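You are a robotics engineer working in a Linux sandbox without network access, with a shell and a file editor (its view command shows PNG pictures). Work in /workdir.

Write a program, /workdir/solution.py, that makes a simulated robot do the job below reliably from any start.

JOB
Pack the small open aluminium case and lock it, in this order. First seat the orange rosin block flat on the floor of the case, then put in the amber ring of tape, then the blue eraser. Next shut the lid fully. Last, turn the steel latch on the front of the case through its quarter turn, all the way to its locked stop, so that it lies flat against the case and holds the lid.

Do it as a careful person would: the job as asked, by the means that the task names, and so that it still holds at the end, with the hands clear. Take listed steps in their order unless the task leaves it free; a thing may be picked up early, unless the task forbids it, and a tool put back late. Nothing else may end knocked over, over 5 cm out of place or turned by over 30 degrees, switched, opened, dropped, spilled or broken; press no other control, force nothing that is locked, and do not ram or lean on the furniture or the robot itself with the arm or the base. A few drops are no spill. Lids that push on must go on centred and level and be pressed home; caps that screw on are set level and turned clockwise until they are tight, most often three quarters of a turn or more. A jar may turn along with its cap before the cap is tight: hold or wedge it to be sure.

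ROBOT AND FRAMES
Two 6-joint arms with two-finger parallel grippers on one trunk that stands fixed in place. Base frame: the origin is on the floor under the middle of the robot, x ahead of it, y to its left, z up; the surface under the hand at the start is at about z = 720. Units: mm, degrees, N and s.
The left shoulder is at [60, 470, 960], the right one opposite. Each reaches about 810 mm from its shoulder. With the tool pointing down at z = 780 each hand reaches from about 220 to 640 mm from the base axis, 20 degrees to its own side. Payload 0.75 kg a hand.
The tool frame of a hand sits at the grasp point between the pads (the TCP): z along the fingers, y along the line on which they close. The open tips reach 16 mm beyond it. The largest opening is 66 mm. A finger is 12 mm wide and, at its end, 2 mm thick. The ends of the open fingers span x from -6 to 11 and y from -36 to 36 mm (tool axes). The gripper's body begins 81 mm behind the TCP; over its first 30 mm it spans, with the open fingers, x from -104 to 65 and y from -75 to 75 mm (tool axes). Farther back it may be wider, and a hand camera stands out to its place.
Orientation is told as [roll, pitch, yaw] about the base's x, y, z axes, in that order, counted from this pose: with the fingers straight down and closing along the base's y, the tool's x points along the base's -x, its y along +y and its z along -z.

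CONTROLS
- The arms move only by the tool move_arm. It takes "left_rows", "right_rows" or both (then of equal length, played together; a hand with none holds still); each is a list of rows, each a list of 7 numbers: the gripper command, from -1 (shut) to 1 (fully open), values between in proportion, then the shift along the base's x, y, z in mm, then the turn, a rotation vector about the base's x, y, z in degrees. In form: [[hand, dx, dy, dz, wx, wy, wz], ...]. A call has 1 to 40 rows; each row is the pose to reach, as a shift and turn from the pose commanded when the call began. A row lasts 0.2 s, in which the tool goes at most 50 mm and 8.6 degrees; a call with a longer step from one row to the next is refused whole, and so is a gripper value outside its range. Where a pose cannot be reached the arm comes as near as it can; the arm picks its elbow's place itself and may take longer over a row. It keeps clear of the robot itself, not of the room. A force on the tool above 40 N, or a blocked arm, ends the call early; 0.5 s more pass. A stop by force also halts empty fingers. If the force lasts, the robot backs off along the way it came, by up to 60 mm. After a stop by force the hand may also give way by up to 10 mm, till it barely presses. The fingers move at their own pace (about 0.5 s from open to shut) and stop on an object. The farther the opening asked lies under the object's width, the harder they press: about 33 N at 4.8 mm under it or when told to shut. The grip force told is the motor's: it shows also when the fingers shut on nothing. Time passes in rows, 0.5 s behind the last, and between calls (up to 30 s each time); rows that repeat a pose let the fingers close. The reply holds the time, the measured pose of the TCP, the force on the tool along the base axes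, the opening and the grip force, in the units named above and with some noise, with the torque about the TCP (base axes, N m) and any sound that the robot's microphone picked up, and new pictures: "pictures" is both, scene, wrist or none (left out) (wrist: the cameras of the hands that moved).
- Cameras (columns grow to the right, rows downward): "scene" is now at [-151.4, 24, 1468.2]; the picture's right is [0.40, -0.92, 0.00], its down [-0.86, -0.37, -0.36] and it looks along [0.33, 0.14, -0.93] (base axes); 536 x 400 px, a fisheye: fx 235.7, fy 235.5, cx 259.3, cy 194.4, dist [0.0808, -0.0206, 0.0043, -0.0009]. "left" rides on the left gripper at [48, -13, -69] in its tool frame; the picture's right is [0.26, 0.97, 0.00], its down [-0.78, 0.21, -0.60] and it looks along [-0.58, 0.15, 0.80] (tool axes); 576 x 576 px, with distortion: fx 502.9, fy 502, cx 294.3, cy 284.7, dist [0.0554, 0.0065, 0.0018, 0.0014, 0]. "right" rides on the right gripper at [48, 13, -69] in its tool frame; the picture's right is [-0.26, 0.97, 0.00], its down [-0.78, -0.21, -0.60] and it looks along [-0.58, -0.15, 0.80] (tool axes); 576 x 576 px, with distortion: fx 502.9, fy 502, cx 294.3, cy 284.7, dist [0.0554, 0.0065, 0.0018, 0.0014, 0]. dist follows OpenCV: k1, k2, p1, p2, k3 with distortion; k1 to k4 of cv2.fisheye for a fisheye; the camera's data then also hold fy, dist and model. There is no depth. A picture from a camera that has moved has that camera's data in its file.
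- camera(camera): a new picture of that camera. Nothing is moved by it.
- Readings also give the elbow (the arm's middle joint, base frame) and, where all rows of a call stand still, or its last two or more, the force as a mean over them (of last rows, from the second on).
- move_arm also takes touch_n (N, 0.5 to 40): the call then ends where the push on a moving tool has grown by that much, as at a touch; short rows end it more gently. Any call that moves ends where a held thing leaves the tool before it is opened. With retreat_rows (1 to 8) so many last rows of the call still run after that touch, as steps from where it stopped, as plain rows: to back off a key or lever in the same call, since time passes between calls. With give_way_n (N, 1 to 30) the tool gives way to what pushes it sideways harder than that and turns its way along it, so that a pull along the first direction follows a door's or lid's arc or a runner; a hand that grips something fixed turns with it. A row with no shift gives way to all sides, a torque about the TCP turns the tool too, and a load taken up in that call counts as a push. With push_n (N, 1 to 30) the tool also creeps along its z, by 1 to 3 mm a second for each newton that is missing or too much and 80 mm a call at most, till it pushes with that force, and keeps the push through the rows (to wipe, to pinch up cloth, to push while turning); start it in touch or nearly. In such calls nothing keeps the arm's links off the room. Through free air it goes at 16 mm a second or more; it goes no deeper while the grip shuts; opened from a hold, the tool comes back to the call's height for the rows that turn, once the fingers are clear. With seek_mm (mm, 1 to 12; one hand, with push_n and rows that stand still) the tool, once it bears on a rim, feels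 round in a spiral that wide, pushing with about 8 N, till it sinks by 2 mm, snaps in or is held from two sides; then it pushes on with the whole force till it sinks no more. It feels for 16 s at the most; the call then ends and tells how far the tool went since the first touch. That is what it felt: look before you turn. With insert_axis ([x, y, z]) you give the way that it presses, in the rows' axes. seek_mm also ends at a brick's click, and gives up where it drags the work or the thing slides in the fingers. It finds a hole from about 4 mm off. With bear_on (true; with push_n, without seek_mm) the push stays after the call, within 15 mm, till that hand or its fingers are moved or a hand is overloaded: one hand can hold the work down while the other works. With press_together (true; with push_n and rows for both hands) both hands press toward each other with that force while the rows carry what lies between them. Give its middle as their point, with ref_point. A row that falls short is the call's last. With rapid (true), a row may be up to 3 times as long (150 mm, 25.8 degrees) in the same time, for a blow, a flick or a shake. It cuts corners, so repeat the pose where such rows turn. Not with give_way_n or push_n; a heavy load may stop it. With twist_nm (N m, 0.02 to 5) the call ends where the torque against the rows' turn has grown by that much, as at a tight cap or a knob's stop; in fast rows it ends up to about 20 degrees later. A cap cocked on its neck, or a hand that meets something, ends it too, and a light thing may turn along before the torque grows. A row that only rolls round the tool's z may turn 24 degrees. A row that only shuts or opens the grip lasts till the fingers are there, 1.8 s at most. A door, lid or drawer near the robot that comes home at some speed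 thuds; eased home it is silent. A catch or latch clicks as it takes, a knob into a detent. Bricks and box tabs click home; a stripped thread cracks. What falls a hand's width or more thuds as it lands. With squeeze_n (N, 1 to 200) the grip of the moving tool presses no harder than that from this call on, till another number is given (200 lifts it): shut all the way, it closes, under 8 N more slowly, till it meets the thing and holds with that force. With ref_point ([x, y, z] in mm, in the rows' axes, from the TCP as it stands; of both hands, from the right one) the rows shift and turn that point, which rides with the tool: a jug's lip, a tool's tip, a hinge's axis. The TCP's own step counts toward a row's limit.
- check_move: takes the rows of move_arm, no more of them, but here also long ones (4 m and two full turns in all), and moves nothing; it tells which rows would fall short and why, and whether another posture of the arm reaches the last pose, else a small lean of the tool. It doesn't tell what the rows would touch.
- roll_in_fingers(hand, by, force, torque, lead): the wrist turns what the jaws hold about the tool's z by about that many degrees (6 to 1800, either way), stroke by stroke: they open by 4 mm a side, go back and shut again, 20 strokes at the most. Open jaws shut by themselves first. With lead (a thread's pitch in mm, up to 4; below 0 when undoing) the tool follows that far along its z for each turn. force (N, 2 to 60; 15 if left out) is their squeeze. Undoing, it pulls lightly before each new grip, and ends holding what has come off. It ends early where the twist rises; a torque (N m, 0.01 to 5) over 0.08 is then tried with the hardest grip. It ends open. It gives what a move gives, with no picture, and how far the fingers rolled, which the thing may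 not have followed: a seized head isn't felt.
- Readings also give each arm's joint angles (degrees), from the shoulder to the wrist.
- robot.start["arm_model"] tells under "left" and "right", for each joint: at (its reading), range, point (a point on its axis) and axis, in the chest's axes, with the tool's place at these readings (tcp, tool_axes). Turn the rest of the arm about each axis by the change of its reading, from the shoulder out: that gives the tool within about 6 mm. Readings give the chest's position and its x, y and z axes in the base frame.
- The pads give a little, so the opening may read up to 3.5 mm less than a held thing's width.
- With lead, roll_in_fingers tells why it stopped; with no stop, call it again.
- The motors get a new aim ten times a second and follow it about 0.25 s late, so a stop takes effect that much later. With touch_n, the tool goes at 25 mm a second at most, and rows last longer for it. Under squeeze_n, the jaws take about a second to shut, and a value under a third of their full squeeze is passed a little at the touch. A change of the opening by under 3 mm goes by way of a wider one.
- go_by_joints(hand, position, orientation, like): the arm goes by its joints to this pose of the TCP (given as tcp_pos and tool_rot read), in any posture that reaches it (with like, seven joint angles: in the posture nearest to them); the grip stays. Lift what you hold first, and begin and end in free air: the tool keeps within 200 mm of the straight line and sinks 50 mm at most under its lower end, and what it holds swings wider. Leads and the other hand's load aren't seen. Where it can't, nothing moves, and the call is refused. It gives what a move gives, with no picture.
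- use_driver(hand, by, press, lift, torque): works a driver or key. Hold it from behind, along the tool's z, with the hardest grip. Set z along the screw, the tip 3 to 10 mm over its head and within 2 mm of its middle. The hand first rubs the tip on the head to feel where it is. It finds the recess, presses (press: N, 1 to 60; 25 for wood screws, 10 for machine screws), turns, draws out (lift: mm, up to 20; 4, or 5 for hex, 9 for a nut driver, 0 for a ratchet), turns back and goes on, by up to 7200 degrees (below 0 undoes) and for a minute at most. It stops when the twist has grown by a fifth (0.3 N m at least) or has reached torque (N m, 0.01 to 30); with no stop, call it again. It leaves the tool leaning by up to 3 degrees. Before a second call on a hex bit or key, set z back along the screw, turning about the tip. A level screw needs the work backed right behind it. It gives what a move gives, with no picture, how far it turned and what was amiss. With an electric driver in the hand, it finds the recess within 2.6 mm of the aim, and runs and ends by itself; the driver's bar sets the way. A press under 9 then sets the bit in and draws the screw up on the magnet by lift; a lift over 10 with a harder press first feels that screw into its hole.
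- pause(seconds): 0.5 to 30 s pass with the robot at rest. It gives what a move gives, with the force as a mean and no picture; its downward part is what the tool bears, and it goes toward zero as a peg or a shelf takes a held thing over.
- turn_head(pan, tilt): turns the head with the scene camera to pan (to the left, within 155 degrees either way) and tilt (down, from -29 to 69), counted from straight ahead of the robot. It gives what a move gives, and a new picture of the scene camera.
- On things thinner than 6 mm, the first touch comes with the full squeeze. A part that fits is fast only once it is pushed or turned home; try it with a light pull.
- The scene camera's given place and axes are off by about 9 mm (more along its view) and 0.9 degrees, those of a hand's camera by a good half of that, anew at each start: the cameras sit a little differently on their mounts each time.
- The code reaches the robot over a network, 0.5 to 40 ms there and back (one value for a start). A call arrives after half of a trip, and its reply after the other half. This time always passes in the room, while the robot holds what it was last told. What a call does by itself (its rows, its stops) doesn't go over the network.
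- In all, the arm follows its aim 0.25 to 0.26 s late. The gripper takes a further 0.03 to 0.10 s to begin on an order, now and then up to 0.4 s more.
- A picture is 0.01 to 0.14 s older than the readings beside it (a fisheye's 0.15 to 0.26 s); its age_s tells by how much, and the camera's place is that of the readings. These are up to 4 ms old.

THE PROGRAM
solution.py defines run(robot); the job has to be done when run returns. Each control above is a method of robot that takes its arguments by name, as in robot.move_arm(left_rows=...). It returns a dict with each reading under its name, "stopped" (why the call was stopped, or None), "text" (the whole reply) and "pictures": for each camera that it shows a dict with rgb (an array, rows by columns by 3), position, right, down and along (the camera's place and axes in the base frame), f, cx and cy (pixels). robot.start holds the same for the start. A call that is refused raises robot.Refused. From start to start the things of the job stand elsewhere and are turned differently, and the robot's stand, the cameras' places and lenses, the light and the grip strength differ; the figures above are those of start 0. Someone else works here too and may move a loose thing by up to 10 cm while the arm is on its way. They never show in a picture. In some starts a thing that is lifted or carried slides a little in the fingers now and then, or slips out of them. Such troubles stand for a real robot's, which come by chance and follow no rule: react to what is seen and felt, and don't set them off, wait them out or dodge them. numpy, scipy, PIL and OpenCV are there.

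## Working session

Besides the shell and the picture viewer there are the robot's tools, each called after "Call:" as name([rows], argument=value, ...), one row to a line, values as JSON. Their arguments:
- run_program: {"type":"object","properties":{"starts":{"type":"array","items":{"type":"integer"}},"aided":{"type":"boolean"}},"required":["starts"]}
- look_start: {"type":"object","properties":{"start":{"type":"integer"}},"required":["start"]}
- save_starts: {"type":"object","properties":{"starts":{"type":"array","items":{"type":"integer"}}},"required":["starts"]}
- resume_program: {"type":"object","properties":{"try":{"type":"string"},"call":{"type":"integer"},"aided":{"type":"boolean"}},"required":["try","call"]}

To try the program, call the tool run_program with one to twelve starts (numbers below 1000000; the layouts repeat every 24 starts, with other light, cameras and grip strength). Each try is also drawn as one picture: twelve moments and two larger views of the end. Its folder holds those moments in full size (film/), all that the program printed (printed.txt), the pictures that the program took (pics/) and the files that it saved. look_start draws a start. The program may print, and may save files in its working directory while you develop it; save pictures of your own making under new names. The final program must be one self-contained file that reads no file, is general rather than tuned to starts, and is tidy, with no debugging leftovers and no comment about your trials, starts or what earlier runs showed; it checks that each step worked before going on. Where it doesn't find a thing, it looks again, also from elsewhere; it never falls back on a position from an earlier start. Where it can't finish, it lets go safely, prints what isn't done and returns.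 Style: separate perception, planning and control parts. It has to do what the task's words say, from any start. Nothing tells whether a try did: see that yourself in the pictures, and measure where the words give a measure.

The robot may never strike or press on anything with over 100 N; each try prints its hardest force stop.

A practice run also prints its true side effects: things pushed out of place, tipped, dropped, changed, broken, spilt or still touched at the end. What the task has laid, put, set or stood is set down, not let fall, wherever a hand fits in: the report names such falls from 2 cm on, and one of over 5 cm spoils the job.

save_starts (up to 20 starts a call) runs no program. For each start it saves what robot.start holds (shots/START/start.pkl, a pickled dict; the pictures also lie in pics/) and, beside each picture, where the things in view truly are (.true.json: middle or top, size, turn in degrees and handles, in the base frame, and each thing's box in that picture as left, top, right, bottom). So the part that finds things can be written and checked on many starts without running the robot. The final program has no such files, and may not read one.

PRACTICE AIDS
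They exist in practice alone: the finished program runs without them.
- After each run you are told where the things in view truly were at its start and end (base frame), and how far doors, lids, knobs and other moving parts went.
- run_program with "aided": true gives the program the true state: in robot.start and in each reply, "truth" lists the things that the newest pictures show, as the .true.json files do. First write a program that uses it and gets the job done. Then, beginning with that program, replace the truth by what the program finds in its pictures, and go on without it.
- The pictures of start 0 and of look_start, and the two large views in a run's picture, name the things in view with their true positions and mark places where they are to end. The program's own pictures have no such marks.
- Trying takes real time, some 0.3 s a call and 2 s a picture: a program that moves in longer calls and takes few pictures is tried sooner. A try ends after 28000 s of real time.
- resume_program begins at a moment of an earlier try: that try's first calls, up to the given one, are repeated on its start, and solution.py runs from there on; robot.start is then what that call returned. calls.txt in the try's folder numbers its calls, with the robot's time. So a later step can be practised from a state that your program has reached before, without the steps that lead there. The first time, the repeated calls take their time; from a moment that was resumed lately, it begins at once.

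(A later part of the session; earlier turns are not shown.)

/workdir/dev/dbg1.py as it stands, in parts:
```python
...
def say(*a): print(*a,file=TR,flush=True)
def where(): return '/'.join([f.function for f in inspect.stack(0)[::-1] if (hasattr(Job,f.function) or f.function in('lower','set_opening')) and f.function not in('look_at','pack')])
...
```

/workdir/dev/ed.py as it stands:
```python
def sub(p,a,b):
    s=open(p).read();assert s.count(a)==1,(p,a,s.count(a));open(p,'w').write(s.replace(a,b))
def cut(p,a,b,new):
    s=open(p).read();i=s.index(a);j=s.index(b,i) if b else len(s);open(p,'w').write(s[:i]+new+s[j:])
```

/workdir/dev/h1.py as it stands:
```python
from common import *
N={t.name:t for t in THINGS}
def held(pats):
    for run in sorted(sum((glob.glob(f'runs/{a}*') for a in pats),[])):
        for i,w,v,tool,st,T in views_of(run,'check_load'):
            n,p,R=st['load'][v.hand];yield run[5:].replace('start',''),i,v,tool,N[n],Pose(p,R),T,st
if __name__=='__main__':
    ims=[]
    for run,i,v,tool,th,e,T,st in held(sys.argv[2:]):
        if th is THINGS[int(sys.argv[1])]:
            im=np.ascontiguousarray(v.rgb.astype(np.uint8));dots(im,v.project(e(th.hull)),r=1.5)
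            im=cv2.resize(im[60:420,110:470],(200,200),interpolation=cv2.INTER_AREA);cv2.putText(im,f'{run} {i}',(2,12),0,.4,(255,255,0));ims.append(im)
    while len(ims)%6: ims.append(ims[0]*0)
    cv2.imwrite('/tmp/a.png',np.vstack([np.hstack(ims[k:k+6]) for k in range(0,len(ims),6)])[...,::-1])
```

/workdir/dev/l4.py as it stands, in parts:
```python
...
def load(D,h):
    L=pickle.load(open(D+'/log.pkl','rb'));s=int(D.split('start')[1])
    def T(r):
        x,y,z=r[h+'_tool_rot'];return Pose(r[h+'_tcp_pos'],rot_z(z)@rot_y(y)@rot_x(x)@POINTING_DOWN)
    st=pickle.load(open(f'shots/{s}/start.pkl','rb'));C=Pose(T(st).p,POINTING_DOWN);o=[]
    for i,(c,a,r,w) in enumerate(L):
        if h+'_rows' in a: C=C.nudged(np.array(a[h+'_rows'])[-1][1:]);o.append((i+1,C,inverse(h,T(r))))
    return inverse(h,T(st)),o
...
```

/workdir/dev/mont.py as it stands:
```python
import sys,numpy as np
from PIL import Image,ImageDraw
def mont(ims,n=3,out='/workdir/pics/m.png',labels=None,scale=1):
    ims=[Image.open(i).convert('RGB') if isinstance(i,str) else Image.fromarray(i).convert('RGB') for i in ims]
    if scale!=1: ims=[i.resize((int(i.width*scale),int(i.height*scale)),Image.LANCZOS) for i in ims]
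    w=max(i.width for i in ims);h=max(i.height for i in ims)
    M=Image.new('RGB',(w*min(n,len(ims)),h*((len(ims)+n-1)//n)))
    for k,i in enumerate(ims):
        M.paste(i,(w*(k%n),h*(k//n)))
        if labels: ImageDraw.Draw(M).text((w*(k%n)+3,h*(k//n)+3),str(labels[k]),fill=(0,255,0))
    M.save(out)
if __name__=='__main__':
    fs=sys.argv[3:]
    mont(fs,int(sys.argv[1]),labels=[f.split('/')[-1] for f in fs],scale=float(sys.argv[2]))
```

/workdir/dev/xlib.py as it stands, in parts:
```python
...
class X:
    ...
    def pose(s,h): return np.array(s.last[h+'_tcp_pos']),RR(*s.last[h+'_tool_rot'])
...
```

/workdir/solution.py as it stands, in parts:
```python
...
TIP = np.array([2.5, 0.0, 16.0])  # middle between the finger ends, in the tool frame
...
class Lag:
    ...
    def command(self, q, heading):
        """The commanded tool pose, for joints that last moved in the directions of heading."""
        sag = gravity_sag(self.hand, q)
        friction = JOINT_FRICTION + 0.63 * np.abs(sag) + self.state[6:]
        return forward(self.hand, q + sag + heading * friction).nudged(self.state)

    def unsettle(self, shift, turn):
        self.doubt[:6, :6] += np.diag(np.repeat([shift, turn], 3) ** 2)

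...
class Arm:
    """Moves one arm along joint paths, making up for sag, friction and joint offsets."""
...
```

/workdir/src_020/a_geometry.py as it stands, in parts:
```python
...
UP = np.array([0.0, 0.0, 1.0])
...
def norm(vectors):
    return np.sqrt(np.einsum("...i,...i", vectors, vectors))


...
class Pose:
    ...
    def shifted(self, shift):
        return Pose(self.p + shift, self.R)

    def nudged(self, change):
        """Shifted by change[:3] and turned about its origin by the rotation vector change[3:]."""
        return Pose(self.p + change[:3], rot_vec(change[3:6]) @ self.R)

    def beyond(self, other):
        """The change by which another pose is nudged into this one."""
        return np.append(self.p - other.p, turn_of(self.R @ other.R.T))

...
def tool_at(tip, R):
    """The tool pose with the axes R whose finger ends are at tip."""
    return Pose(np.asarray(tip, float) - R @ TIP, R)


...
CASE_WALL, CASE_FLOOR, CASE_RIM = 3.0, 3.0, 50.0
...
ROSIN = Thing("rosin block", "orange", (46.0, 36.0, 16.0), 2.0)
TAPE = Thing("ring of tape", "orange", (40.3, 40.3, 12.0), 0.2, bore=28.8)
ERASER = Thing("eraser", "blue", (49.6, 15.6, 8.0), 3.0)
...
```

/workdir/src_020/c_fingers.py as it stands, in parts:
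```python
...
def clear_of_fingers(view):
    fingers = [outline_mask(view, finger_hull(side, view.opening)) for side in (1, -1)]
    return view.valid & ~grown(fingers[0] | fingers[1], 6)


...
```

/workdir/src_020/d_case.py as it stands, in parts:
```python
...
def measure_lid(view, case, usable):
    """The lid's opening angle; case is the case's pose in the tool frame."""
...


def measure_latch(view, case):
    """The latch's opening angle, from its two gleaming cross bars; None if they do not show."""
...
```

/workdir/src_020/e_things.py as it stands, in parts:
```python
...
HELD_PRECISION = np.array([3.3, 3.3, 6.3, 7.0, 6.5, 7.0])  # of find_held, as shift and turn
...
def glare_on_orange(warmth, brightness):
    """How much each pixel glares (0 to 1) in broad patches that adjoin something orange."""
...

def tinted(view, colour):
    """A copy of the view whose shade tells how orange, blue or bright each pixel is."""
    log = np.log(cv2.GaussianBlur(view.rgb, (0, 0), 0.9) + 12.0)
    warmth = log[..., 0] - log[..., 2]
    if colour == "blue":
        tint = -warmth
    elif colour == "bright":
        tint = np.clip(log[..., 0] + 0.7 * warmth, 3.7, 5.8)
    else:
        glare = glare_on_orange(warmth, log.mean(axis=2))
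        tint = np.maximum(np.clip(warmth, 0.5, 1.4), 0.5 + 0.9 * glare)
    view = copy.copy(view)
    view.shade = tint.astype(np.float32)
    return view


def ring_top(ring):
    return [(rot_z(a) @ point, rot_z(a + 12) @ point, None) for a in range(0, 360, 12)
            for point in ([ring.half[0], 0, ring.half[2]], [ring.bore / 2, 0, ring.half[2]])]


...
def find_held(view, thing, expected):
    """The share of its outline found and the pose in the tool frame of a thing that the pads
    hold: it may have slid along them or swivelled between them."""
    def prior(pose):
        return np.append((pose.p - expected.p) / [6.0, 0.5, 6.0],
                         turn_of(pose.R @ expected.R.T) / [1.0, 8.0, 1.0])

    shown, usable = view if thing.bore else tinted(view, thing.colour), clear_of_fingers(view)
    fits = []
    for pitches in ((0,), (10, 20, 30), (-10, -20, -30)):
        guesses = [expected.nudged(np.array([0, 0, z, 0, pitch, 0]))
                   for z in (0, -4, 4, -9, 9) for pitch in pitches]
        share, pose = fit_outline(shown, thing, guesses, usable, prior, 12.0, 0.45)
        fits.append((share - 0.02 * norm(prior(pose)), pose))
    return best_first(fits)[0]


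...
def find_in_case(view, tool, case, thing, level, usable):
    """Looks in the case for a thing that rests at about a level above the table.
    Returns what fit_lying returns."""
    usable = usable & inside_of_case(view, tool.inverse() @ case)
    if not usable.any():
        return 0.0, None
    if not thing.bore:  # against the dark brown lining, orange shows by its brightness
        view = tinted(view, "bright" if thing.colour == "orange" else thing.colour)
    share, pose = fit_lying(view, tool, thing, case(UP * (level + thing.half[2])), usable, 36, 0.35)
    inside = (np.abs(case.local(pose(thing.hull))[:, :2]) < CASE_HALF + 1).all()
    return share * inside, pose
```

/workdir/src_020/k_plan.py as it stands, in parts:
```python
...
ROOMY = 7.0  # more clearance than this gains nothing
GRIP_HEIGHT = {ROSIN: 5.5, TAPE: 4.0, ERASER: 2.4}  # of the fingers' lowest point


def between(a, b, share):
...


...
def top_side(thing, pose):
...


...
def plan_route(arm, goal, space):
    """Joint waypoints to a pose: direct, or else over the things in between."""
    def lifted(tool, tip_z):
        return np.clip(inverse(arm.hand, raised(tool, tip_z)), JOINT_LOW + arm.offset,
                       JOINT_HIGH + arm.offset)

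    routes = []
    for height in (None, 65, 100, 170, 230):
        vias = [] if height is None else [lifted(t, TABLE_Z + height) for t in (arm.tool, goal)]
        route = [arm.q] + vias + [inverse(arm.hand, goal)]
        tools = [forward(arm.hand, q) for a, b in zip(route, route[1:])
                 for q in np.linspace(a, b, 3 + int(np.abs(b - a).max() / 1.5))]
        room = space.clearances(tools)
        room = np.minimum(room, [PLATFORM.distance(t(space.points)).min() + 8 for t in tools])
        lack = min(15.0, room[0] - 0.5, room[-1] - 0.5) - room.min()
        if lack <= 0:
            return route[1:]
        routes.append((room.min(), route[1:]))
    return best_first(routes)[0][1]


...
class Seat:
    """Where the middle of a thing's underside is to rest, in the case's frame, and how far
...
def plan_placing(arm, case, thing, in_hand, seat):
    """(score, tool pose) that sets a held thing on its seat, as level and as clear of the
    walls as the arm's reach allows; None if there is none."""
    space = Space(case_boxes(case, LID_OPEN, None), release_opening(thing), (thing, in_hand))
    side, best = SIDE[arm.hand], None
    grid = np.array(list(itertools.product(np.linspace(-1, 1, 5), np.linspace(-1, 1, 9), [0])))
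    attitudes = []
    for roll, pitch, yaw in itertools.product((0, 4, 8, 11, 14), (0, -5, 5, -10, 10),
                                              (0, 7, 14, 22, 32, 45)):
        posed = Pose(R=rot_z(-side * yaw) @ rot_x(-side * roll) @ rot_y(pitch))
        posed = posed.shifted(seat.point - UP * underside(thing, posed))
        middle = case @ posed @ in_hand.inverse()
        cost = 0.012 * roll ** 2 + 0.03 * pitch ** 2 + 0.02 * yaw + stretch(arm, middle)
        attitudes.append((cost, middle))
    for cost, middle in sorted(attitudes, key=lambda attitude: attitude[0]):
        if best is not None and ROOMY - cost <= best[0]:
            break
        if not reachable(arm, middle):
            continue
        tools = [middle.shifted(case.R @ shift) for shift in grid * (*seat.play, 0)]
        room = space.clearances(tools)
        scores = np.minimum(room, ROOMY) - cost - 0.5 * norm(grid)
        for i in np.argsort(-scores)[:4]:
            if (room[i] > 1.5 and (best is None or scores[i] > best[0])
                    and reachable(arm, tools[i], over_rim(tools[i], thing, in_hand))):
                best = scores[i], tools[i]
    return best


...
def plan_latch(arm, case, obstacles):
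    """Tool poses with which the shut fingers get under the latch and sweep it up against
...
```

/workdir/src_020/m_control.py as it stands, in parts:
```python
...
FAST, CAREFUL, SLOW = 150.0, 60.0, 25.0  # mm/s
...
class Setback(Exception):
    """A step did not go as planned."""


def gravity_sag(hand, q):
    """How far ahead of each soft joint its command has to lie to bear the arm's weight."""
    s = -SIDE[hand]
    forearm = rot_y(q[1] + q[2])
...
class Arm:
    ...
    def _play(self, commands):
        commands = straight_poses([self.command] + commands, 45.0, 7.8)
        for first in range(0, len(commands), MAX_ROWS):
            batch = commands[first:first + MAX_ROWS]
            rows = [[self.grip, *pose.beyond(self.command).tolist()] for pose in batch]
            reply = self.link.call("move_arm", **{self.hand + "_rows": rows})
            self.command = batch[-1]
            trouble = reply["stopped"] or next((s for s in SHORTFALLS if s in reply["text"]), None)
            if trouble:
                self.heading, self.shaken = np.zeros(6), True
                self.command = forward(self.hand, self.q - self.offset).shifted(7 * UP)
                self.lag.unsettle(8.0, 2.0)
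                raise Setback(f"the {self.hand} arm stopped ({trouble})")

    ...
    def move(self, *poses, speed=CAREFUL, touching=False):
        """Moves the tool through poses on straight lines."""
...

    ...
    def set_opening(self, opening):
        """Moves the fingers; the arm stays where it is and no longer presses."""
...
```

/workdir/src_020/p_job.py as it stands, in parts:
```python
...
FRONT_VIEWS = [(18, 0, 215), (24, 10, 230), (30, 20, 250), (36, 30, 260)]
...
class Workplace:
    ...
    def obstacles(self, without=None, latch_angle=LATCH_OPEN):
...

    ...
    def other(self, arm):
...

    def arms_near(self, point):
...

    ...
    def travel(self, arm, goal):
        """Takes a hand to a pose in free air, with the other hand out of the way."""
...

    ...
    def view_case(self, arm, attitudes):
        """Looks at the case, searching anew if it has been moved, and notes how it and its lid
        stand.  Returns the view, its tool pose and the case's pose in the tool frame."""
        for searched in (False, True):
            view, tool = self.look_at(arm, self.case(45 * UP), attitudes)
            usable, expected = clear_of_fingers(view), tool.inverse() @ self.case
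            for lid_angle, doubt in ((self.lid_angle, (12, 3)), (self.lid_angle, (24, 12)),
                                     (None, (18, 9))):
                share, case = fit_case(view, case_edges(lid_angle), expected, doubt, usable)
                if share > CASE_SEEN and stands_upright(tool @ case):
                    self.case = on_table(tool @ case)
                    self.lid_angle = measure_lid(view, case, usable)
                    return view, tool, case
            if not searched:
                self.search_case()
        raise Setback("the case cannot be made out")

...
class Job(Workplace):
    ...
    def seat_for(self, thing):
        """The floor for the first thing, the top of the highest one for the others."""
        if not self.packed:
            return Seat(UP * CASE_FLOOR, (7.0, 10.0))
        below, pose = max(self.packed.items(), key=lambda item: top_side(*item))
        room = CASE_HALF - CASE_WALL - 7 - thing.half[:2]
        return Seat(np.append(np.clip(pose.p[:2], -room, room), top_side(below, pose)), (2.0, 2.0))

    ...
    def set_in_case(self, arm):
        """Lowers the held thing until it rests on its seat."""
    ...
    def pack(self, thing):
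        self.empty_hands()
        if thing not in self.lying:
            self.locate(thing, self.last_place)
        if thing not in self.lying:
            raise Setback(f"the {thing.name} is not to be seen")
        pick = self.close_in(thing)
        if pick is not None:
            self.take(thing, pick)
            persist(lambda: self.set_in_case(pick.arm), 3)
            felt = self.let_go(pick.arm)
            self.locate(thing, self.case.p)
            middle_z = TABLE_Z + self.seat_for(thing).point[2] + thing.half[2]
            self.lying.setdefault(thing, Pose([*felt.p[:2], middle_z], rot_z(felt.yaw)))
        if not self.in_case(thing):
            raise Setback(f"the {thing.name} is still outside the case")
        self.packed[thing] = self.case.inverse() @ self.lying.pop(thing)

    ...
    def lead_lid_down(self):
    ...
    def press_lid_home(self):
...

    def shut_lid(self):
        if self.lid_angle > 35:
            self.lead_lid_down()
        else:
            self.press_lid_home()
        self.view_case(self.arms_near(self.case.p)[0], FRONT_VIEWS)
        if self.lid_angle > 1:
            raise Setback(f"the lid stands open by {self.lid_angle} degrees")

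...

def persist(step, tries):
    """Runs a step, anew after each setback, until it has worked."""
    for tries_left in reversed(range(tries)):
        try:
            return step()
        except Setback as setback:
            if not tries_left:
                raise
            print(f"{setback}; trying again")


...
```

```bash
cd /workdir && cat dev/h2.py dev/h3.py dev/ed.py dev/dbg1.py dev/common.py; nproc
```

```text
from h1 import *
rng=np.random.default_rng(0);R={t:[] for t in THINGS}
for run,i,v,tool,th,e,T,st in held(sys.argv[2:]):
    if "rte"[THINGS.index(th)] not in sys.argv[1]: continue
    s,p=find_held(v,th,e);d=p.beyond(e)[[0,2,4]]
    e2=e.nudged(rng.uniform(-1,1,6)*[8,0,8,0,20,0]);s2,p2=find_held(v,th,e2);d2=p2.beyond(p)[[0,2,4]]
    R[th].append([s,*d,s2,*d2])
    if s<.7 or np.abs(d).max()>3 or np.abs(d2).max()>3: print(run,i,th.name[:4],'%.2f'%s,d.round(1),'%.2f'%s2,d2.round(1))
for t in [t for t in R if R[t]]: a=np.array(R[t]);print(t.name,len(a),a.mean(0),a.std(0),a[:,0].min())
from h1 import *
want=sys.argv[1:];ims=[]
for run,i,v,tool,th,e,T,st in held({w.split(':')[0].replace('_','_start') for w in want}):
    if f'{run}:{i}' in want:
        s,p=find_held(v,th,e);im=np.ascontiguousarray(v.rgb.astype(np.uint8));dots(im,v.project(p(outline(v,th,p).points)),r=1.5)
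        im=np.ascontiguousarray(im[40:400,110:490]);cv2.putText(im,f'{run} {i} w{v.opening} {p.beyond(e)[[0,2,4]].round(1)}',(2,12),0,.45,(255,255,0));ims.append(im)
mont(ims,3 if len(ims)!=4 else 2,'/tmp/a.png')
def sub(p,a,b):
    s=open(p).read();assert s.count(a)==1,(p,a,s.count(a));open(p,'w').write(s.replace(a,b))
def cut(p,a,b,new):
    s=open(p).read();i=s.index(a);j=s.index(b,i) if b else len(s);open(p,'w').write(s[:i]+new+s[j:])

import pickle,inspect,time,traceback
np.set_printoptions(precision=1,suppress=True,linewidth=200)
LOG=[];MOV=[];TR=open('trace.txt','w');J=[None];TRUTH={}
def say(*a): print(*a,file=TR,flush=True)
def where(): return '/'.join([f.function for f in inspect.stack(0)[::-1] if (hasattr(Job,f.function) or f.function in('lower','set_opening')) and f.function not in('look_at','pack')])
_call=Link.call
def _logged(self,control,**a):
    r=_call(self,control,**a);j=J[0]
    st=dict(off={x.hand:x.offset for x in j.arms},mount={x.hand:x.mount_shift for x in j.arms},case=j.case and (j.case.p,j.case.R),where=where(),ctl={x.hand:(x.command.p,x.command.R,x.heading.copy(),x.lag.state.copy(),x.lag.doubt.copy(),x.shaken) for x in j.arms},load={x.hand:(x.load[0].name,x.load[1].p,x.load[1].R) for x in j.arms if x.load},lid=j.lid_angle,lying={t.name:(p.p,p.R) for t,p in j.lying.items()},packed={t.name:(p.p,p.R) for t,p in j.packed.items()})
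    LOG.append((control,a,{**self.readings,'pictures':r.get('pictures',{}),'truth':r.get('truth',[])},st))
    x=[l for l in r['text'].split('\n') if not l.startswith(('left','right','chest','head pan','time','stops so','pic'))]
    if control=='camera':
        NM={'parts case lid':'lid','parts case latch':'latch','aluminium parts case':'case','rosin block':'rosin','amber tape roll':'tape','blue eraser':'eraser','parts case handle':'handle'}
        now={NM[t['name']]:'%.0f'%(t['now']+.01) if 'now' in t else '%d,%d,%d y%d t%d'%(*t['centre'],t.get('yaw',0),t.get('tilt',0)) for t in r.get('truth',[]) if t['name'] in NM}
        say(len(LOG),'PIC',a['camera'][0],*['%s=%s;'%(k,v) for k,v in now.items() if TRUTH.get(k)!=v]);TRUTH.update(now)
    x=[l for l in x if l!='taken']
    if x or r['stopped']: say(len(LOG),'TEXT',x)
    return r
Link.call=_logged
_follow=Arm.follow
def _f(self,path,*a,**k):
    path=list(path)
    try: _follow(self,path,*a,**k)
    finally:
        g=forward(self.hand,path[-1]);MOV.append((self.hand,where(),inverse(self.hand,self.command),self.heading.copy(),self.q,self.offset,path[-1],a,k,self.load is not None));say(len(LOG),'%.0fs'%self.link.readings['time_s'],self.hand[0],where(),'to',g(TIP),'miss',self.miss(g),'w',self.opening,'q%.0f F%.0f'%(self.q[2],norm(np.array(self.link.readings[self.hand+'_ft_force']))))
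Arm.follow=_f
def _wrapf(name,fmt):
    f=globals()[name]
    def g(*a,**k):
        t=time.process_time();r=f(*a,**k);x=fmt(r,a);x and say('   ',name,*x);return r
    globals()[name]=g
_wrapf('measure_mount',lambda r,a:(r[1],'%.2f'%r[0]))
_wrapf('fit_case',lambda r,a:['%.2f'%r[0]])
_wrapf('calibrate',lambda r,a:(r[1].p,'%.1f'%r[1].yaw,r[2]))
_wrapf('find_on_table',lambda r,a:r[0]>.4 and (a[2].name,'%.2f'%r[0],r[1] and r[1].p,r[1] and round(r[1].yaw)))
_wrapf('find_held',lambda r,a:('%.2f'%r[0],r[1].p-a[2].p,turn_of(r[1].R@a[2].R.T)))
_wrapf('find_in_case',lambda r,a:r[0]>.4 and ('%.2f'%r[0],r[1].p))
for n in('measure_lid','measure_latch','case_in_place'): _wrapf(n,lambda r,a:[r])
_wrapf('plan_pick',lambda r,a:[r and (r.arm.hand,'lean %.0f'%(180-r.grasp.tilt),r.opening),a[4] is not None])
_init=Job.__init__
def _i(self,robot): J[0]=self;_init(self,robot)
Job.__init__=_i
_run=run
def _si(self,*a): say('SETBACK',*a);Exception.__init__(self,*a)
Setback.__init__=_si
def run(robot):
    try: _run(robot)
    except Exception: say(traceback.format_exc());print('EXC',traceback.format_exc()[-200:])
    finally: pickle.dump(LOG,open('log.pkl','wb'));pickle.dump(MOV,open('mov.pkl','wb'))
import sys,glob,pickle,json; sys.path.insert(0,'/workdir/dev')
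from mont import mont; from zoom import zoom
exec(''.join(open(f).read() for f in sorted(glob.glob('/workdir/src/*.py'))))
np.set_printoptions(precision=2,suppress=True,linewidth=170)
def dots(im,pts,c=(0,255,0),r=1):
    for p in np.reshape(pts,(-1,2)): cv2.circle(im,(int(round(p[0]*8)),int(round(p[1]*8))),int(r*8),c,-1,cv2.LINE_AA,3)
    return im
NM={'parts case lid':'lid','parts case latch':'latch','aluminium parts case':'case','rosin block':'rosin','amber tape roll':'tape','blue eraser':'eraser','parts case handle':'handle'}
def views_of(run,key=''):
    """yields (index, where, view, tool, state, truth so far) for the pictures of a run"""
    T={}
    for i,(c,a,r,st) in enumerate(pickle.load(open(run+'/log.pkl','rb'))):
        T.update({NM[t['name']]:t for t in r['truth'] if t['name'] in NM})
        if c=='camera' and a['camera']!='scene' and key in st['where']:
            h=a['camera'];v=HandView(h,r['pictures'][h],r[h+'_width'],st['mount'][h])
            yield i+1,st['where'],v,forward(h,inverse(h,v.tool)+st['off'][h]),st,dict(T)
def true_case(T): c=T['case'];return Pose([*c['centre'][:2],720],rot_z(c['yaw']+90))
def rectify(v,pose,origin,u,w,nu,nw,k=6):
    g=np.array(origin)+np.arange(nu*k)[None,:,None]/k*np.array(u)+np.arange(nw*k)[:,None,None]/k*np.array(w)
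    im=np.ascontiguousarray(sample(v.rgb,v.project(pose(g))).astype(np.uint8))
    for a in range(0,nu,10): cv2.line(im,(a*k,0),(a*k,8),(0,255,0));cv2.putText(im,'%d'%(np.dot(origin,np.abs(u))+a*sum(u)),(a*k-10,20),0,.38,(0,255,0))
    for a in range(0,nw,10): cv2.line(im,(0,a*k),(8,a*k),(0,255,0));cv2.putText(im,'%d'%(np.dot(origin,np.abs(w))+a*sum(w)),(10,a*k+4),0,.38,(0,255,0))
    return im
def job_at(run,k):
    """the Job as it stood before call k"""
    import types
    L=pickle.load(open(f'/workdir/runs/{run}/log.pkl','rb'));st=L[k-1][3];N={t.name:t for t in THINGS}
    job=Job(types.SimpleNamespace(start=L[k-2][2]));job.case=Pose(*st['case']);job.lid_angle=st['lid']
    job.packed={N[n]:Pose(*v) for n,v in st['packed'].items()};job.lying={N[n]:Pose(*v) for n,v in st['lying'].items()}
    for a in job.arms:
        a.offset=st['off'][a.hand];a.mount_shift=st['mount'][a.hand]
        if a.hand in st['load']: n,p,R=st['load'][a.hand];a.load=N[n],Pose(p,R)
    return job,L
2
```

```bash
cd /workdir && time OMP_NUM_THREADS=1 python3 dev/h2.py r 017 018 019 020 2>&1 | tail -80
```

```text
017_13 52 rosi 0.82 [-4.5  1.6 -0.8] 0.78 [ 0.1 -0.1  0.3]
017_13 55 rosi 0.87 [ 2.3  2.6 11. ] 0.88 [ 0.  -0.1  0.1]
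017_2 49 rosi 0.70 [ 0.1  1.4 -4.9] 0.77 [ 0.3 -0.9  2. ]
020_42 47 rosi 0.79 [ 0.4 -1.2  2. ] 0.57 [-0.4 -2.6 -9.3]
020_43 45 rosi 0.80 [ 1.1 -1.7  1.8] 0.75 [  0.3  -4.2 -15.7]
020_49 45 rosi 0.56 [-6.  -1.5 -6.5] 0.81 [5.9 0.4 6.9]
020_49 48 rosi 0.72 [ 5.7 -0.4  2.4] 0.70 [-0.   0.  -0.2]
020_50 55 rosi 0.69 [ 0.1 -4.8 -7.6] 0.70 [-11.5  -2.   30.4]
020_50 56 rosi 0.68 [-0.1  0.  -0.6] 0.68 [ 0.  -0.1  0.1]
020_50 57 rosi 0.67 [-0.  -0.2 -0.9] 0.62 [-0.1  0.2 -0.3]
020_52 41 rosi 0.43 [ 0.4 -0.7  0.7] 0.49 [-0.1  0.4 -1.2]
rosin block 58 [ 0.87  0.22 -0.58  0.04  0.85 -0.09 -0.16  0.24] [0.11 1.37 1.06 2.3  0.1  1.7  0.71 4.75] 0.4289004976586345
real	0m36.680s
user	0m35.709s
sys	0m1.085s
```

```bash
cd /workdir && cat dev/h1.py && cat > dev/h6.py <<'E'
# compare tints for the held rosin
from h1 import *
import h1,common
G=find_held.__globals__
orig=G['tinted']
def mk(kind):
    def t(view,colour):
        if colour!='orange' or kind=='glare': return orig(view,colour)
        if kind=='bright': return orig(view,'bright')
        a,b=orig(view,'orange'),orig(view,'bright')
        if kind=='mix': a.shade=(0.5*a.shade+0.5*b.shade).astype(np.float32)
        if kind=='dim':  # orange only where it is not dark
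            a.shade=(a.shade-np.clip(5.0-b.shade,0,0.9)).astype(np.float32)
        return a
    return t
data=[x for x in held(sys.argv[2:]) if x[4] is ROSIN]
for kind in sys.argv[1].split(','):
    G['tinted']=mk(kind);rng=np.random.default_rng(0);R=[]
    print('==',kind)
    for run,i,v,tool,th,e,T,st in data:
        s,p=find_held(v,th,e);d=p.beyond(e)[[0,2,4]]
        e2=e.nudged(rng.uniform(-1,1,6)*[8,0,8,0,20,0]);s2,p2=find_held(v,th,e2);d2=p2.beyond(p)[[0,2,4]]
        R.append([s,*d,s2,*d2])
        if s<.65 or norm(p.beyond(e)/HELD_PRECISION)>.8 or norm(p2.beyond(p)/HELD_PRECISION)>.8: print(run,i,'%.2f'%s,d.round(1),'%.2f'%s2,d2.round(1))
    a=np.array(R);print(len(a),a.mean(0),a.std(0),a[:,0].min())
E
(OMP_NUM_THREADS=1 python3 dev/h6.py glare,bright 015 016 017 018 019 020 > /tmp/o1 2>&1 &
OMP_NUM_THREADS=1 python3 dev/h6.py mix,dim 015 016 017 018 019 020 > /tmp/o2 2>&1; wait); cat /tmp/o1 /tmp/o2 | tail -120
```

```text
from common import *
N={t.name:t for t in THINGS}
def held(pats):
    for run in sorted(sum((glob.glob(f'runs/{a}*') for a in pats),[])):
        for i,w,v,tool,st,T in views_of(run,'check_load'):
            n,p,R=st['load'][v.hand];yield run[5:].replace('start',''),i,v,tool,N[n],Pose(p,R),T,st
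if __name__=='__main__':
    ims=[]
    for run,i,v,tool,th,e,T,st in held(sys.argv[2:]):
        if th is THINGS[int(sys.argv[1])]:
            im=np.ascontiguousarray(v.rgb.astype(np.uint8));dots(im,v.project(e(th.hull)),r=1.5)
            im=cv2.resize(im[60:420,110:470],(200,200),interpolation=cv2.INTER_AREA);cv2.putText(im,f'{run} {i}',(2,12),0,.4,(255,255,0));ims.append(im)
    while len(ims)%6: ims.append(ims[0]*0)
    cv2.imwrite('/tmp/a.png',np.vstack([np.hstack(ims[k:k+6]) for k in range(0,len(ims),6)])[...,::-1])
== glare
017_13 52 0.82 [-4.5  1.6 -0.8] 0.78 [ 0.1 -0.1  0.3]
017_13 55 0.87 [ 2.3  2.6 11. ] 0.88 [ 0.  -0.1  0.1]
017_2 49 0.70 [ 0.1  1.4 -4.9] 0.77 [ 0.3 -0.9  2. ]
020_42 47 0.79 [ 0.4 -1.2  2. ] 0.57 [-0.4 -2.6 -9.3]
020_43 45 0.80 [ 1.1 -1.7  1.8] 0.75 [  0.3  -4.2 -15.7]
020_49 45 0.56 [-6.  -1.5 -6.5] 0.81 [5.9 0.4 6.9]
020_49 48 0.72 [ 5.7 -0.4  2.4] 0.70 [-0.   0.  -0.2]
020_50 55 0.69 [ 0.1 -4.8 -7.6] 0.70 [-11.5  -2.   30.4]
020_52 41 0.43 [ 0.4 -0.7  0.7] 0.49 [-0.1  0.4 -1.2]
58 [ 0.87  0.22 -0.58  0.04  0.85 -0.09 -0.16  0.24] [0.11 1.37 1.06 2.3  0.1  1.7  0.71 4.75] 0.4289004976586345
== bright
017_10 39 0.57 [-4.6 -1.  17.3] 0.62 [ 1.6 -3.9  3.4]
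017_13 52 0.70 [-3.5 -0.1 -0.4] 0.75 [-5.2 -2.7 19.4]
017_13 55 0.95 [ 2.8  1.5 10.4] 0.94 [ 0. -0.  0.]
017_22 44 0.69 [-5.5 -2.4 17.4] 0.67 [-0.1  0.1 -0.2]
017_23 43 0.93 [ 0.7 -0.2  0.8] 0.79 [-0.4 -2.5 -9.3]
020_49 42 0.68 [-5.  -3.4 19. ] 0.71 [ 0.1 -0.3  0.3]
020_49 48 0.92 [6.1 0.2 6.7] 0.90 [-0.  0. -0.]
020_50 56 0.94 [1.3 1.2 8.3] 0.91 [ 0. -0.  0.]
020_50 57 0.94 [1.2 1.2 8.2] 0.89 [-0.   0.1 -0.1]
020_51 37 0.65 [-5.2 -2.5 17.7] 0.64 [ 0.1 -0.2  0.1]
020_52 41 0.48 [ 0.7 -1.7  1.7] 0.53 [ 0.   0.2 -1. ]
58 [ 0.9   0.34 -1.27  1.97  0.88 -0.07 -0.16  0.23] [0.11 1.83 1.11 4.86 0.1  0.72 0.69 2.86] 0.48000343360373915
== mix
017_13 52 0.81 [-4.3  1.1 -0.6] 0.78 [ 0.  -0.1  0.2]
017_13 55 0.91 [ 2.9  1.6 11.1] 0.91 [ 0.  -0.   0.1]
020_49 48 0.76 [ 5.9 -0.8  2.2] 0.73 [0.  0.  0.2]
020_50 56 0.86 [1.1 1.2 8.3] 0.74 [-0.7 -2.1 -8.2]
020_50 57 0.87 [1.1 1.3 8.2] 0.81 [-0.   0.1 -0.1]
020_52 41 0.44 [ 0.7 -1.6  2. ] 0.50 [-0.1  0.4 -1.1]
58 [ 0.91  0.62 -0.98  0.63  0.88 -0.01 -0.02 -0.11] [0.08 1.13 1.03 2.27 0.08 0.09 0.3  1.13] 0.43690377359011995
== dim
017_13 52 0.82 [-4.5  1.6 -0.7] 0.78 [ 0.  -0.1  0.2]
017_13 55 0.93 [ 2.8  1.4 10.3] 0.93 [ 0.  -0.1  0.1]
020_49 48 0.76 [ 6.  -0.6  2.9] 0.74 [-0.  -0.  -0.2]
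020_50 55 0.77 [ 0.6 -5.4 -7.3] 0.85 [0.7 1.6 7.6]
020_50 57 0.89 [1.1 1.1 7.9] 0.70 [-0.7 -1.8 -8.6]
020_52 41 0.42 [ 0.5 -0.6  0.6] 0.49 [-0.1  0.3 -1.1]
020_52 45 0.86 [ 0.7 -1.8  1.4] 0.71 [-0.  -0.8 -6.3]
58 [ 0.91  0.55 -1.02  0.32  0.88  0.   -0.02 -0.12] [0.08 1.16 1.2  2.17 0.08 0.13 0.34 1.73] 0.4224556571664989
```

```bash
cd /workdir && cat > /tmp/e.py <<'E'
exec(open('dev/ed.py').read())
p='src/e_things.py'
cut(p,'def tinted(','def ring_top','''def tinted(view, colour, on_lining=0.0):
    """A copy of the view whose shade tells how orange or blue each pixel is.  Against the case's
    dark brown lining, orange shows by its brightness: on_lining (0 to 1) blends that in."""
    log = np.log(cv2.GaussianBlur(view.rgb, (0, 0), 0.9) + 12.0)
    warmth = log[..., 0] - log[..., 2]
    if colour == "blue":
        tint = -warmth
    else:
        glare = glare_on_orange(warmth, log.mean(axis=2))
        tint = np.maximum(np.clip(warmth, 0.5, 1.4), 0.5 + 0.9 * glare)
        tint += on_lining * (np.clip(log[..., 0] + 0.7 * warmth, 3.7, 5.8) - tint)
    view = copy.copy(view)
    view.shade = tint.astype(np.float32)
    return view


''')
sub(p,'''    shown, usable = view if thing.bore else tinted(view, thing.colour), clear_of_fingers(view)
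    fits = []
''','''    shown = view if thing.bore else tinted(view, thing.colour, on_lining=0.5)
    usable, fits = clear_of_fingers(view), []
''')
sub(p,'''    if not thing.bore:  # against the dark brown lining, orange shows by its brightness
        view = tinted(view, "bright" if thing.colour == "orange" else thing.colour)
''','''    if not thing.bore:
        view = tinted(view, thing.colour, on_lining=1.0)
''')
p='src/k_plan.py'
sub(p,'''        lack = min(15.0, room[0] - 0.5, room[-1] - 0.5) - room.min()
        if lack <= 0:
            return route[1:]
        routes.append((room.min(), route[1:]))
''','''        way = np.cumsum([0] + [norm(b.p - a.p) for a, b in zip(tools, tools[1:])])
        wanted = np.minimum(room[0] + 0.2 * way, room[-1] + 0.2 * (way[-1] - way)) - 1
        share = (room / np.clip(wanted, 1, 15)).min()
        if share >= 1:
            return route[1:]
        routes.append((share, route[1:]))
''')
sub(p,'''    """Joint waypoints to a pose: direct, or else over the things in between."""''',
'''    """Joint waypoints to a pose: direct, or else over the things in between.  Only near its
    ends may the way be tight."""''')
sub(p,'- cost - 0.5 * norm(grid)','- cost - 1.5 * norm(grid)')
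p='src/m_control.py'
sub(p,'''    """A step did not go as planned."""
''','''    """A step did not go as planned."""


class Stop(Setback):
    """An arm stopped on its way."""
''')
sub(p,'raise Setback(f"the {self.hand} arm stopped','raise Stop(f"the {self.hand} arm stopped')
p='src/p_job.py'
sub(p,'''        """Looks at the case, searching anew if it has been moved, and notes how it and its lid
        stand.  Returns the view, its tool pose and the case's pose in the tool frame."""''',
'''        """Looks at the case, searching anew if it has been moved, and notes how it stands.
        Returns the view, its tool pose and the case's pose in the tool frame."""''')
sub(p,'''                    self.lid_angle = measure_lid(view, case, usable)
''','')
sub(p,'''        return Seat(np.append(np.clip(pose.p[:2], -room, room), top_side(below, pose)), (2.0, 2.0))''',
'''        point = np.append(np.clip(pose.p[:2], -room, room), top_side(below, pose))
        return Seat(point, SEAT_PLAY[thing])''')
sub(p,'Seat(UP * CASE_FLOOR, (7.0, 10.0))','Seat(UP * CASE_FLOOR, SEAT_PLAY[thing])')
sub('src/k_plan.py','''# of the fingers' lowest point
''','''# of the fingers' lowest point
SEAT_PLAY = {ROSIN: (7.0, 10.0), TAPE: (4.0, 5.0), ERASER: (3.0, 3.0)}
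''')
sub(p,'persist(lambda: self.set_in_case(pick.arm), 3)','persist(lambda: self.set_in_case(pick.arm), 3, after=Stop)')
sub(p,'def persist(step, tries):','def persist(step, tries, after=Setback):')
sub(p,'''        except Setback as setback:
            if not tries_left''','''        except after as setback:
            if not tries_left''')
cut(p,'    def shut_lid(self):','def persist','''    def inspect_front(self, arm):
        """Looks at the case and notes how its lid stands; returns what measure_latch returns."""
        view, _, case = self.view_case(arm, FRONT_VIEWS)
        self.lid_angle = measure_lid(view, case, clear_of_fingers(view))
        return measure_latch(view, case)

    def shut_lid(self):
        try:
            if self.lid_angle > 35:
                self.lead_lid_down()
            elif self.lid_angle > 1:
                self.press_lid_home()
        finally:
            self.inspect_front(self.arms_near(self.case.p)[0])
        if self.lid_angle > 1:
            raise Setback(f"the lid stands open by {self.lid_angle} degrees")

    def sweep_latch(self, arm, tools):
        """Turns the latch up and pushes it on until it clicks; returns whether it did."""
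        clicks, axes = self.link.clicks, tools[-1].R
        arm.set_opening(0)
        self.travel(arm, tools[0])
        arm.move(between(tools[0], tools[1], 0.7))
        with contextlib.suppress(Stop):
            arm.move(*tools[1:3], speed=SLOW)
            arm.move(*tools[3:], speed=SLOW, touching=True)
            for x in range(-50, -31, 3):
                if self.link.clicks == clicks:
                    arm.move(tool_at(self.case([x, 0, 48]), axes), speed=SLOW, touching=True)
        arm.move(arm.tool.shifted(self.case.R @ [-45, 0, 10]))
        return self.link.clicks > clicks

    def lock_latch(self):
        for arm in self.arms_near(self.case.p):
            tools = plan_latch(arm, self.case, self.obstacles(latch_angle=None))
            if tools is not None:
                break
        else:
            raise Setback("the latch is out of reach")
        clicked = self.sweep_latch(arm, tools)
        angle = self.inspect_front(arm)
        if angle is None:
            angle = self.inspect_front(self.other(arm))
        locked = clicked if angle is None else angle <= 2
        if not locked or self.lid_angle > 1:
            raise Setback("the latch is not at its stop")


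''')
E
python3 /tmp/e.py && python3 dev/lint.py; cat dev/p1.py dev/sm.py dev/tr.sh dev/mk.py
```

```text
unused __matmul__
unused __call__
from common import *
import time,types
N={'rosin block':ROSIN,'amber tape roll':TAPE,'blue eraser':ERASER}
def layout(s):
    T={}
    for f in glob.glob(f'shots/{s}/pics/*.true.json'): T.update({t['name']:t for t in json.load(open(f))['things']})
    c=T['aluminium parts case']['centre'] if 'aluminium parts case' in T else T['parts case']['top']
    return Pose([c[0],c[1],720]),{th:Pose(T[n]['centre'],rot_z(T[n]['yaw']+90*(th is ROSIN))) for n,th in N.items() if n in T}
def mkarms(rng=None): return [types.SimpleNamespace(hand=h,offset=np.zeros(6) if rng is None else rng.normal(size=6)*JOINT_OFFSET_SPREAD,mount_shift=np.zeros(3),tool=Pose([300,330*SIDE[h],900],POINTING_DOWN)) for h in HANDS]
def one(s):
    arms=mkarms();case,P=layout(s);o='%2d %3.0f,%3.0f'%(s,*case.p[:2])
    for th,z,play in zip(THINGS,(3,19,31),((7,12),(2,2),(2,2))):
        if th not in P: continue
        pose=P.pop(th);obs=case_boxes(case,100)+[Box(p,-t.half,t.half) for t,p in P.items()];seat=Seat(np.array([2.*(z>3),0,z]),play)
        t0=time.time();k=plan_pick(arms,case,th,pose,seat,obs)
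        if k is None: o+=' | NONE';continue
        ih=k.in_hand;sc,T=plan_placing(k.arm,case,th,ih,seat);E=case.inverse()@T@ih
        o+=' | %s l%2.0f op%2.0f q%3.0f; r%3.1f t%2.0f y%3.0f q%2.0f %2.0fs'%(k.arm.hand[0],180-k.grasp.tilt,k.opening,inverse(k.arm.hand,k.grasp)[2],Space(case_boxes(case,100),release_opening(th),(th,ih)).along(T),E.tilt,E.yaw,inverse(k.arm.hand,T)[2],time.time()-t0)
    return o
if __name__=='__main__':
    from multiprocessing import Pool
    for o in Pool().imap(one,map(int,sys.argv[1:])): print(o,flush=True)
import sys,re,glob,numpy as np
for d in sorted(sum((glob.glob(f'runs/{a}*') for a in sys.argv[1:]),[]),key=lambda x:(x[5:8],int(re.findall(r'start(\d+)',x)[0]))):
    L=open(d+'/trace.txt').read().split('\n');t='\n'.join(L)
    f=lambda p:re.findall(p,t)
    def ms(key):
        m=[np.array(l.split('miss [')[1].split(']')[0].split(),float) for l in L if re.search(key,l) and 'miss [' in l]
        return np.array(m) if m else np.zeros((1,3))
    held=[l for l in L if 'find_held' in l]
    hs=[float(l.split()[1]) for l in held];hv=[np.array(re.sub(r'[\[\]]',' ',l).split()[2:],float) for l in held]
    ins=[];cur=None
    for l in L:
        if 'let_go' in l: cur=[];ins.append(cur)
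        elif re.search('close_in|shut_lid',l): cur=None
        elif cur is not None and 'PIC' in l: cur.append(0)
        elif cur and re.search('find_in_case',l): cur[-1]=max(cur[-1],int(100*float(re.search(r' (\d\.\d\d)',l)[1])))
    print(d[5:].replace('start',''),'mnt',*[x[2:] for x in f(r'mount .*\] (\S+)')],'| case',min(f(r'fit_case (\S+)'),default='')[2:],'cal',max(np.array(f(r'calibrate .*\[(.*)\]')[-1].split(),float)),
      '| held',min(hs,default=0),*(np.abs(hv).max(0)[[0,2,4]] if hv else []),'| take %.1f low %.1f'%(np.abs(ms(r' take to')[:,:2]).max(),np.abs(ms('lower to')[:,:2]).max()),'| in',*['/'.join(map(str,x)) for x in ins],
      '| latch',*f(r'measure_latch (\S+)'),''.join(x[0] for x in f(r'heard: (\w+)')),'| rosin',f(r'rosin=\S+,(\d+) y\S+ (t\d+)')[-1],'case',*['%s,%s,%d'%(a,b,int(c)+90) for a,b,c in f(r'case=(\S+),(\S+),\d+ y(\S+)')])
    for l in L:
        if re.search('SETBACK|Error',l): print('     ',l[:170])
    F=[(int(m[2]),int(m[1]),l.split()[0]) for l in L for m in [re.search(r' q(\d+) F(\d+)',l)] if m]
    print('      Fmax',sorted(F)[::-1][:3],'qmin',min(F,key=lambda x:x[1]))
    print('      last seen',*['%s %s'%(n,(f(n+r'=([^;]+);') or ['-'])[-1]) for n in('rosin','tape','eraser')],sep=' | ')
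# tr.sh run from to
awk -v a=$2 -v b=$3 '/^[0-9]/{n=$1} n>=a&&n<=b' runs/$1/trace.txt | sed -E 's/\(the readings are.*//; s/the force on the tool passed its limit/FORCE/; s/ +/ /g; s/\[ /[/g; s/([0-9]{3})\.[0-9]?/\1/g' | grep -v "find_on_table .* 0\.[45]" | cut -c1-150
"""mk.py run call script: builds solution.py that restores the job's state of that call"""
import sys,pickle,glob,numpy as np
run,call,script=sys.argv[1],int(sys.argv[2]),sys.argv[3]
L=pickle.load(open(f'runs/{run}/log.pkl','rb'));st=L[call][3];st['ctl']=L[call-1][3]['ctl']
print(L[call-1][0],L[call-1][3]['where'])
s=''.join(open(f).read() for f in sorted(glob.glob('src/*.py')))
s+=f'''
import pickle
def restore(robot):
    st=pickle.loads({pickle.dumps(st)!r})
    job=Job(robot);job.case=Pose(*st['case']);job.lid_angle=st['lid'];N={{t.name:t for t in THINGS}}
    job.packed={{N[n]:Pose(*v) for n,v in st['packed'].items()}}
    job.lying={{N[n]:Pose(*v) for n,v in st.get('lying',{{}}).items()}}
    for a in job.arms:
        a.offset=st['off'][a.hand];a.mount_shift=st['mount'][a.hand]
        p,R,a.heading,a.lag.state,a.lag.doubt,a.shaken=st['ctl'][a.hand];a.command=Pose(p,R)
        if a.hand in st['load']: n,p,R=st['load'][a.hand];a.load=N[n],Pose(p,R);a.grip=-1.0
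    return job
'''
open('solution.py','w').write(s+open(script).read()+open('dev/dbg1.py').read())
```

```bash
cd /workdir && sed -i 's/((7,12),(2,2),(2,2))/SEAT_PLAY.values()/; s/r%3.1f t%2.0f y%3.0f q%2.0f %2.0fs/r%3.1f t%2.0f y%3.0f q%2.0f %s/; s/,time.time()-t0)/,E.p[:2].round().astype(int))/' dev/p1.py && OMP_NUM_THREADS=1 python3 dev/p1.py $(seq 0 23)
cat > dev/drop.py <<'E'

# fault injection: the fingers open once during each carry
_play0=Arm._play
DROP={}
def _play_drop(self,commands):
    if 'rng' not in DROP:
        DROP['rng']=np.random.default_rng(int(abs(sum(self.link.robot.start['left_tcp_pos']))*10)+SEED)
    rng=DROP['rng'];w=where()
    if self.load is not None:
        th=self.load[0]
        if th not in DROP: DROP[th]=rng.choice(PLACES)
        if DROP[th] and w.endswith(DROP[th]):
            n=len(commands)-3
            k=int(rng.integers(max(1,int(n*FROM)),n+1));say('INJECT',th.name,DROP[th],k,n);DROP[th]=None
            _play0(self,commands[:k])
            self.grip=float(np.clip(2*(th.size[1]+7)/66-1,-1,1));_play0(self,[self.command]*3)
            self.grip=-1.0
            try: _play0(self,[self.command.shifted(UP*2)]*3)
            except Setback: pass
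            say('   dropped at',self.tool(TIP),'opening',self.opening)
            self.heading,self.shaken=np.zeros(6),True
            self.lag.unsettle(8.0,2.0)
            raise Stop('injected')
    return _play0(self,commands)
Arm._play=_play_drop
E
(cat src/*.py dev/dbg1.py; echo "SEED=0;FROM=0.3;PLACES=['bring_over_seat/travel/go']*3+['set_in_case/bring_over_seat']"; cat dev/drop.py) > solution.py; grep -n "bring_over" runs/020_start52/trace.txt | head -5
```

```text
 0 470,  0 | r l15 op54 q 91; r4.7 t 6 y  7 q49 [4 5] | r l20 op58 q 99; r7.2 t 4 y  7 q54 [2 1] | l l26 op34 q 84; r7.0 t 0 y-14 q60 [2 0]
 1 470,  0 | r l15 op54 q 93; r4.7 t 6 y  7 q49 [4 5] | l l20 op58 q 90; r7.2 t 4 y -7 q54 [ 2 -1] | l l26 op34 q108; r7.0 t 0 y-14 q60 [2 0]
 2 420, 50 | l l20 op47 q 73; r4.7 t 5 y  0 q72 [3 0] | l l20 op58 q 83; r7.0 t 0 y  0 q76 [2 0] | l l 9 op34 q116; r8.2 t 0 y  0 q67 [2 0]
 3 470,-50 | r l15 op54 q110; r3.5 t 0 y  0 q59 [0 0] | l l32 op34 q 80; r7.6 t 4 y-32 q59 [2 0]
 4 470,-50 | r l 9 op54 q120; r3.9 t 5 y  0 q58 [3 0] | r l26 op58 q 59; r7.7 t 5 y  0 q66 [2 0] | r l15 op34 q 82; r8.2 t 0 y  0 q60 [2 0]
 5 470,-50 | r l20 op54 q115; r4.7 t 5 y  0 q59 [3 0] | r l20 op58 q 73; r7.0 t 0 y  0 q65 [2 0] | l l32 op34 q 61; r7.6 t 4 y-32 q59 [2 0]
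 6 470,-50 | r l20 op54 q 99; r4.7 t 5 y  0 q59 [3 0] | r l20 op58 q 67; r7.0 t 0 y  0 q65 [2 0] | l l32 op34 q 87; r7.6 t 4 y-32 q59 [2 0]
 7 470,  0 | l l15 op54 q 73; r4.7 t 6 y -7 q49 [ 4 -5] | l l20 op58 q107; r7.2 t 4 y -7 q54 [ 2 -1] | l l20 op34 q121; r7.0 t 4 y-22 q59 [2 0]
 8 420,  0 | r l20 op54 q 78; r4.0 t 5 y  7 q58 [0 0] | l l15 op58 q 91; r8.9 t 4 y  0 q61 [2 0] | l l15 op34 q116; r8.2 t 4 y  0 q61 [2 0]
 9 420, 50 | r l15 op54 q 93; r3.9 t 9 y 14 q48 [ 3 10] | l l 9 op58 q 97; r9.0 t 0 y  0 q67 [2 0] | l l 9 op34 q123; r8.2 t 0 y  0 q67 [2 0]
10 420,-50 | r l 9 op54 q128; r3.9 t 5 y  0 q71 [3 0] | r l 9 op58 q 67; r9.0 t 0 y  0 q67 [2 0] | r l32 op34 q 61; r8.2 t 0 y  0 q84 [2 0]
11 420,-50 | r l20 op54 q105; r4.7 t 5 y  0 q72 [3 0] | r l 9 op58 q 63; r9.0 t 0 y  0 q67 [2 0] | r l 9 op34 q 76; r8.2 t 0 y  0 q67 [2 0]
12 420,  0 | r l20 op54 q110; r4.0 t 5 y  7 q58 [0 0] | l l20 op34 q100; r8.2 t 0 y  0 q60 [2 0]
13 470,  0 | r l26 op54 q 95; r2.6 t 6 y 14 q55 [3 5] | l l20 op58 q107; r7.2 t 4 y -7 q54 [ 2 -1] | l l26 op34 q 92; r7.0 t 0 y-14 q60 [2 0]
14 470,-50 | r l20 op54 q 87; r4.7 t 5 y  0 q59 [3 0] | r l15 op58 q 83; r9.9 t 0 y  0 q60 [2 0] | l l15 op34 q107; r7.6 t13 y-31 q54 [2 0]
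15 470,  0 | r l15 op54 q105; r4.7 t 6 y  7 q49 [4 5] | l l20 op58 q118; r7.2 t 4 y -7 q54 [ 2 -1] | l l20 op34 q105; r7.0 t 4 y-22 q59 [2 0]
16 420,  0 | r l 9 op54 q 99; r3.2 t 5 y  7 q57 [0 0] | l l20 op58 q 99; r7.0 t 0 y  0 q60 [2 0] | l l 9 op34 q123; r8.2 t 8 y  0 q61 [2 0]
17 520,  0 | r l20 op54 q109; r2.8 t 6 y 14 q38 [3 8] | l l26 op58 q 92; r6.6 t 4 y-14 q45 [ 4 -5] | l l32 op34 q 87; r7.0 t 4 y-22 q60 [2 0]
18 420, 50 | r l15 op54 q109; r3.9 t 9 y 14 q48 [ 3 10] | l l20 op58 q 72; r7.0 t 0 y  0 q76 [2 0]
19 470,  0 | r l15 op54 q105; r4.7 t 6 y  7 q49 [4 5] | l l26 op34 q 87; r7.0 t 0 y-14 q60 [2 0]
20 470,  0 | r l15 op54 q110; r4.7 t 6 y  7 q49 [4 5] | r l20 op58 q 67; r7.2 t 4 y  7 q54 [2 1] | l l26 op34 q 92; r7.0 t 0 y-14 q60 [2 0]
21 420,-50 | r l20 op54 q112; r4.7 t 5 y  0 q72 [3 0] | r l20 op58 q 58; r7.0 t 0 y  0 q76 [2 0]
22 420, 50 | r l15 op54 q116; r3.9 t 9 y 14 q48 [ 3 10] | l l 9 op58 q 96; r9.0 t 0 y  0 q67 [2 0]
23 420, 50 | l l20 op54 q 90; r4.7 t 5 y  0 q72 [3 0] | l l15 op58 q110; r9.9 t 0 y  0 q73 [2 0] | l l 9 op34 q118; r8.2 t 0 y  0 q67 [2 0]
66:43 124s r set_in_case/bring_over_seat/travel/go to [475.5 -51.7 796.6] miss [-0.5  0.1 -0.8] w 34.9 q56 F6
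67:44 126s r set_in_case/bring_over_seat to [475.5 -51.7 790.6] miss [-3.5 -1.2 -3.9] w 34.9 q59 F4
92:65 165s r set_in_case/bring_over_seat/travel/go to [478.  -52.7 794.8] miss [-0.1 -0.9 -1.4] w 38.7 q65 F24
93:66 166s r set_in_case/bring_over_seat to [478.  -52.7 788.8] miss [0.6 0.6 0.8] w 38.7 q65 F6
98:68 170s r set_in_case/bring_over_seat/draw_up to [478.6 -52.2 859.6] miss [-1.1  1.3 -0.4] w 38.7 q61 F9
```

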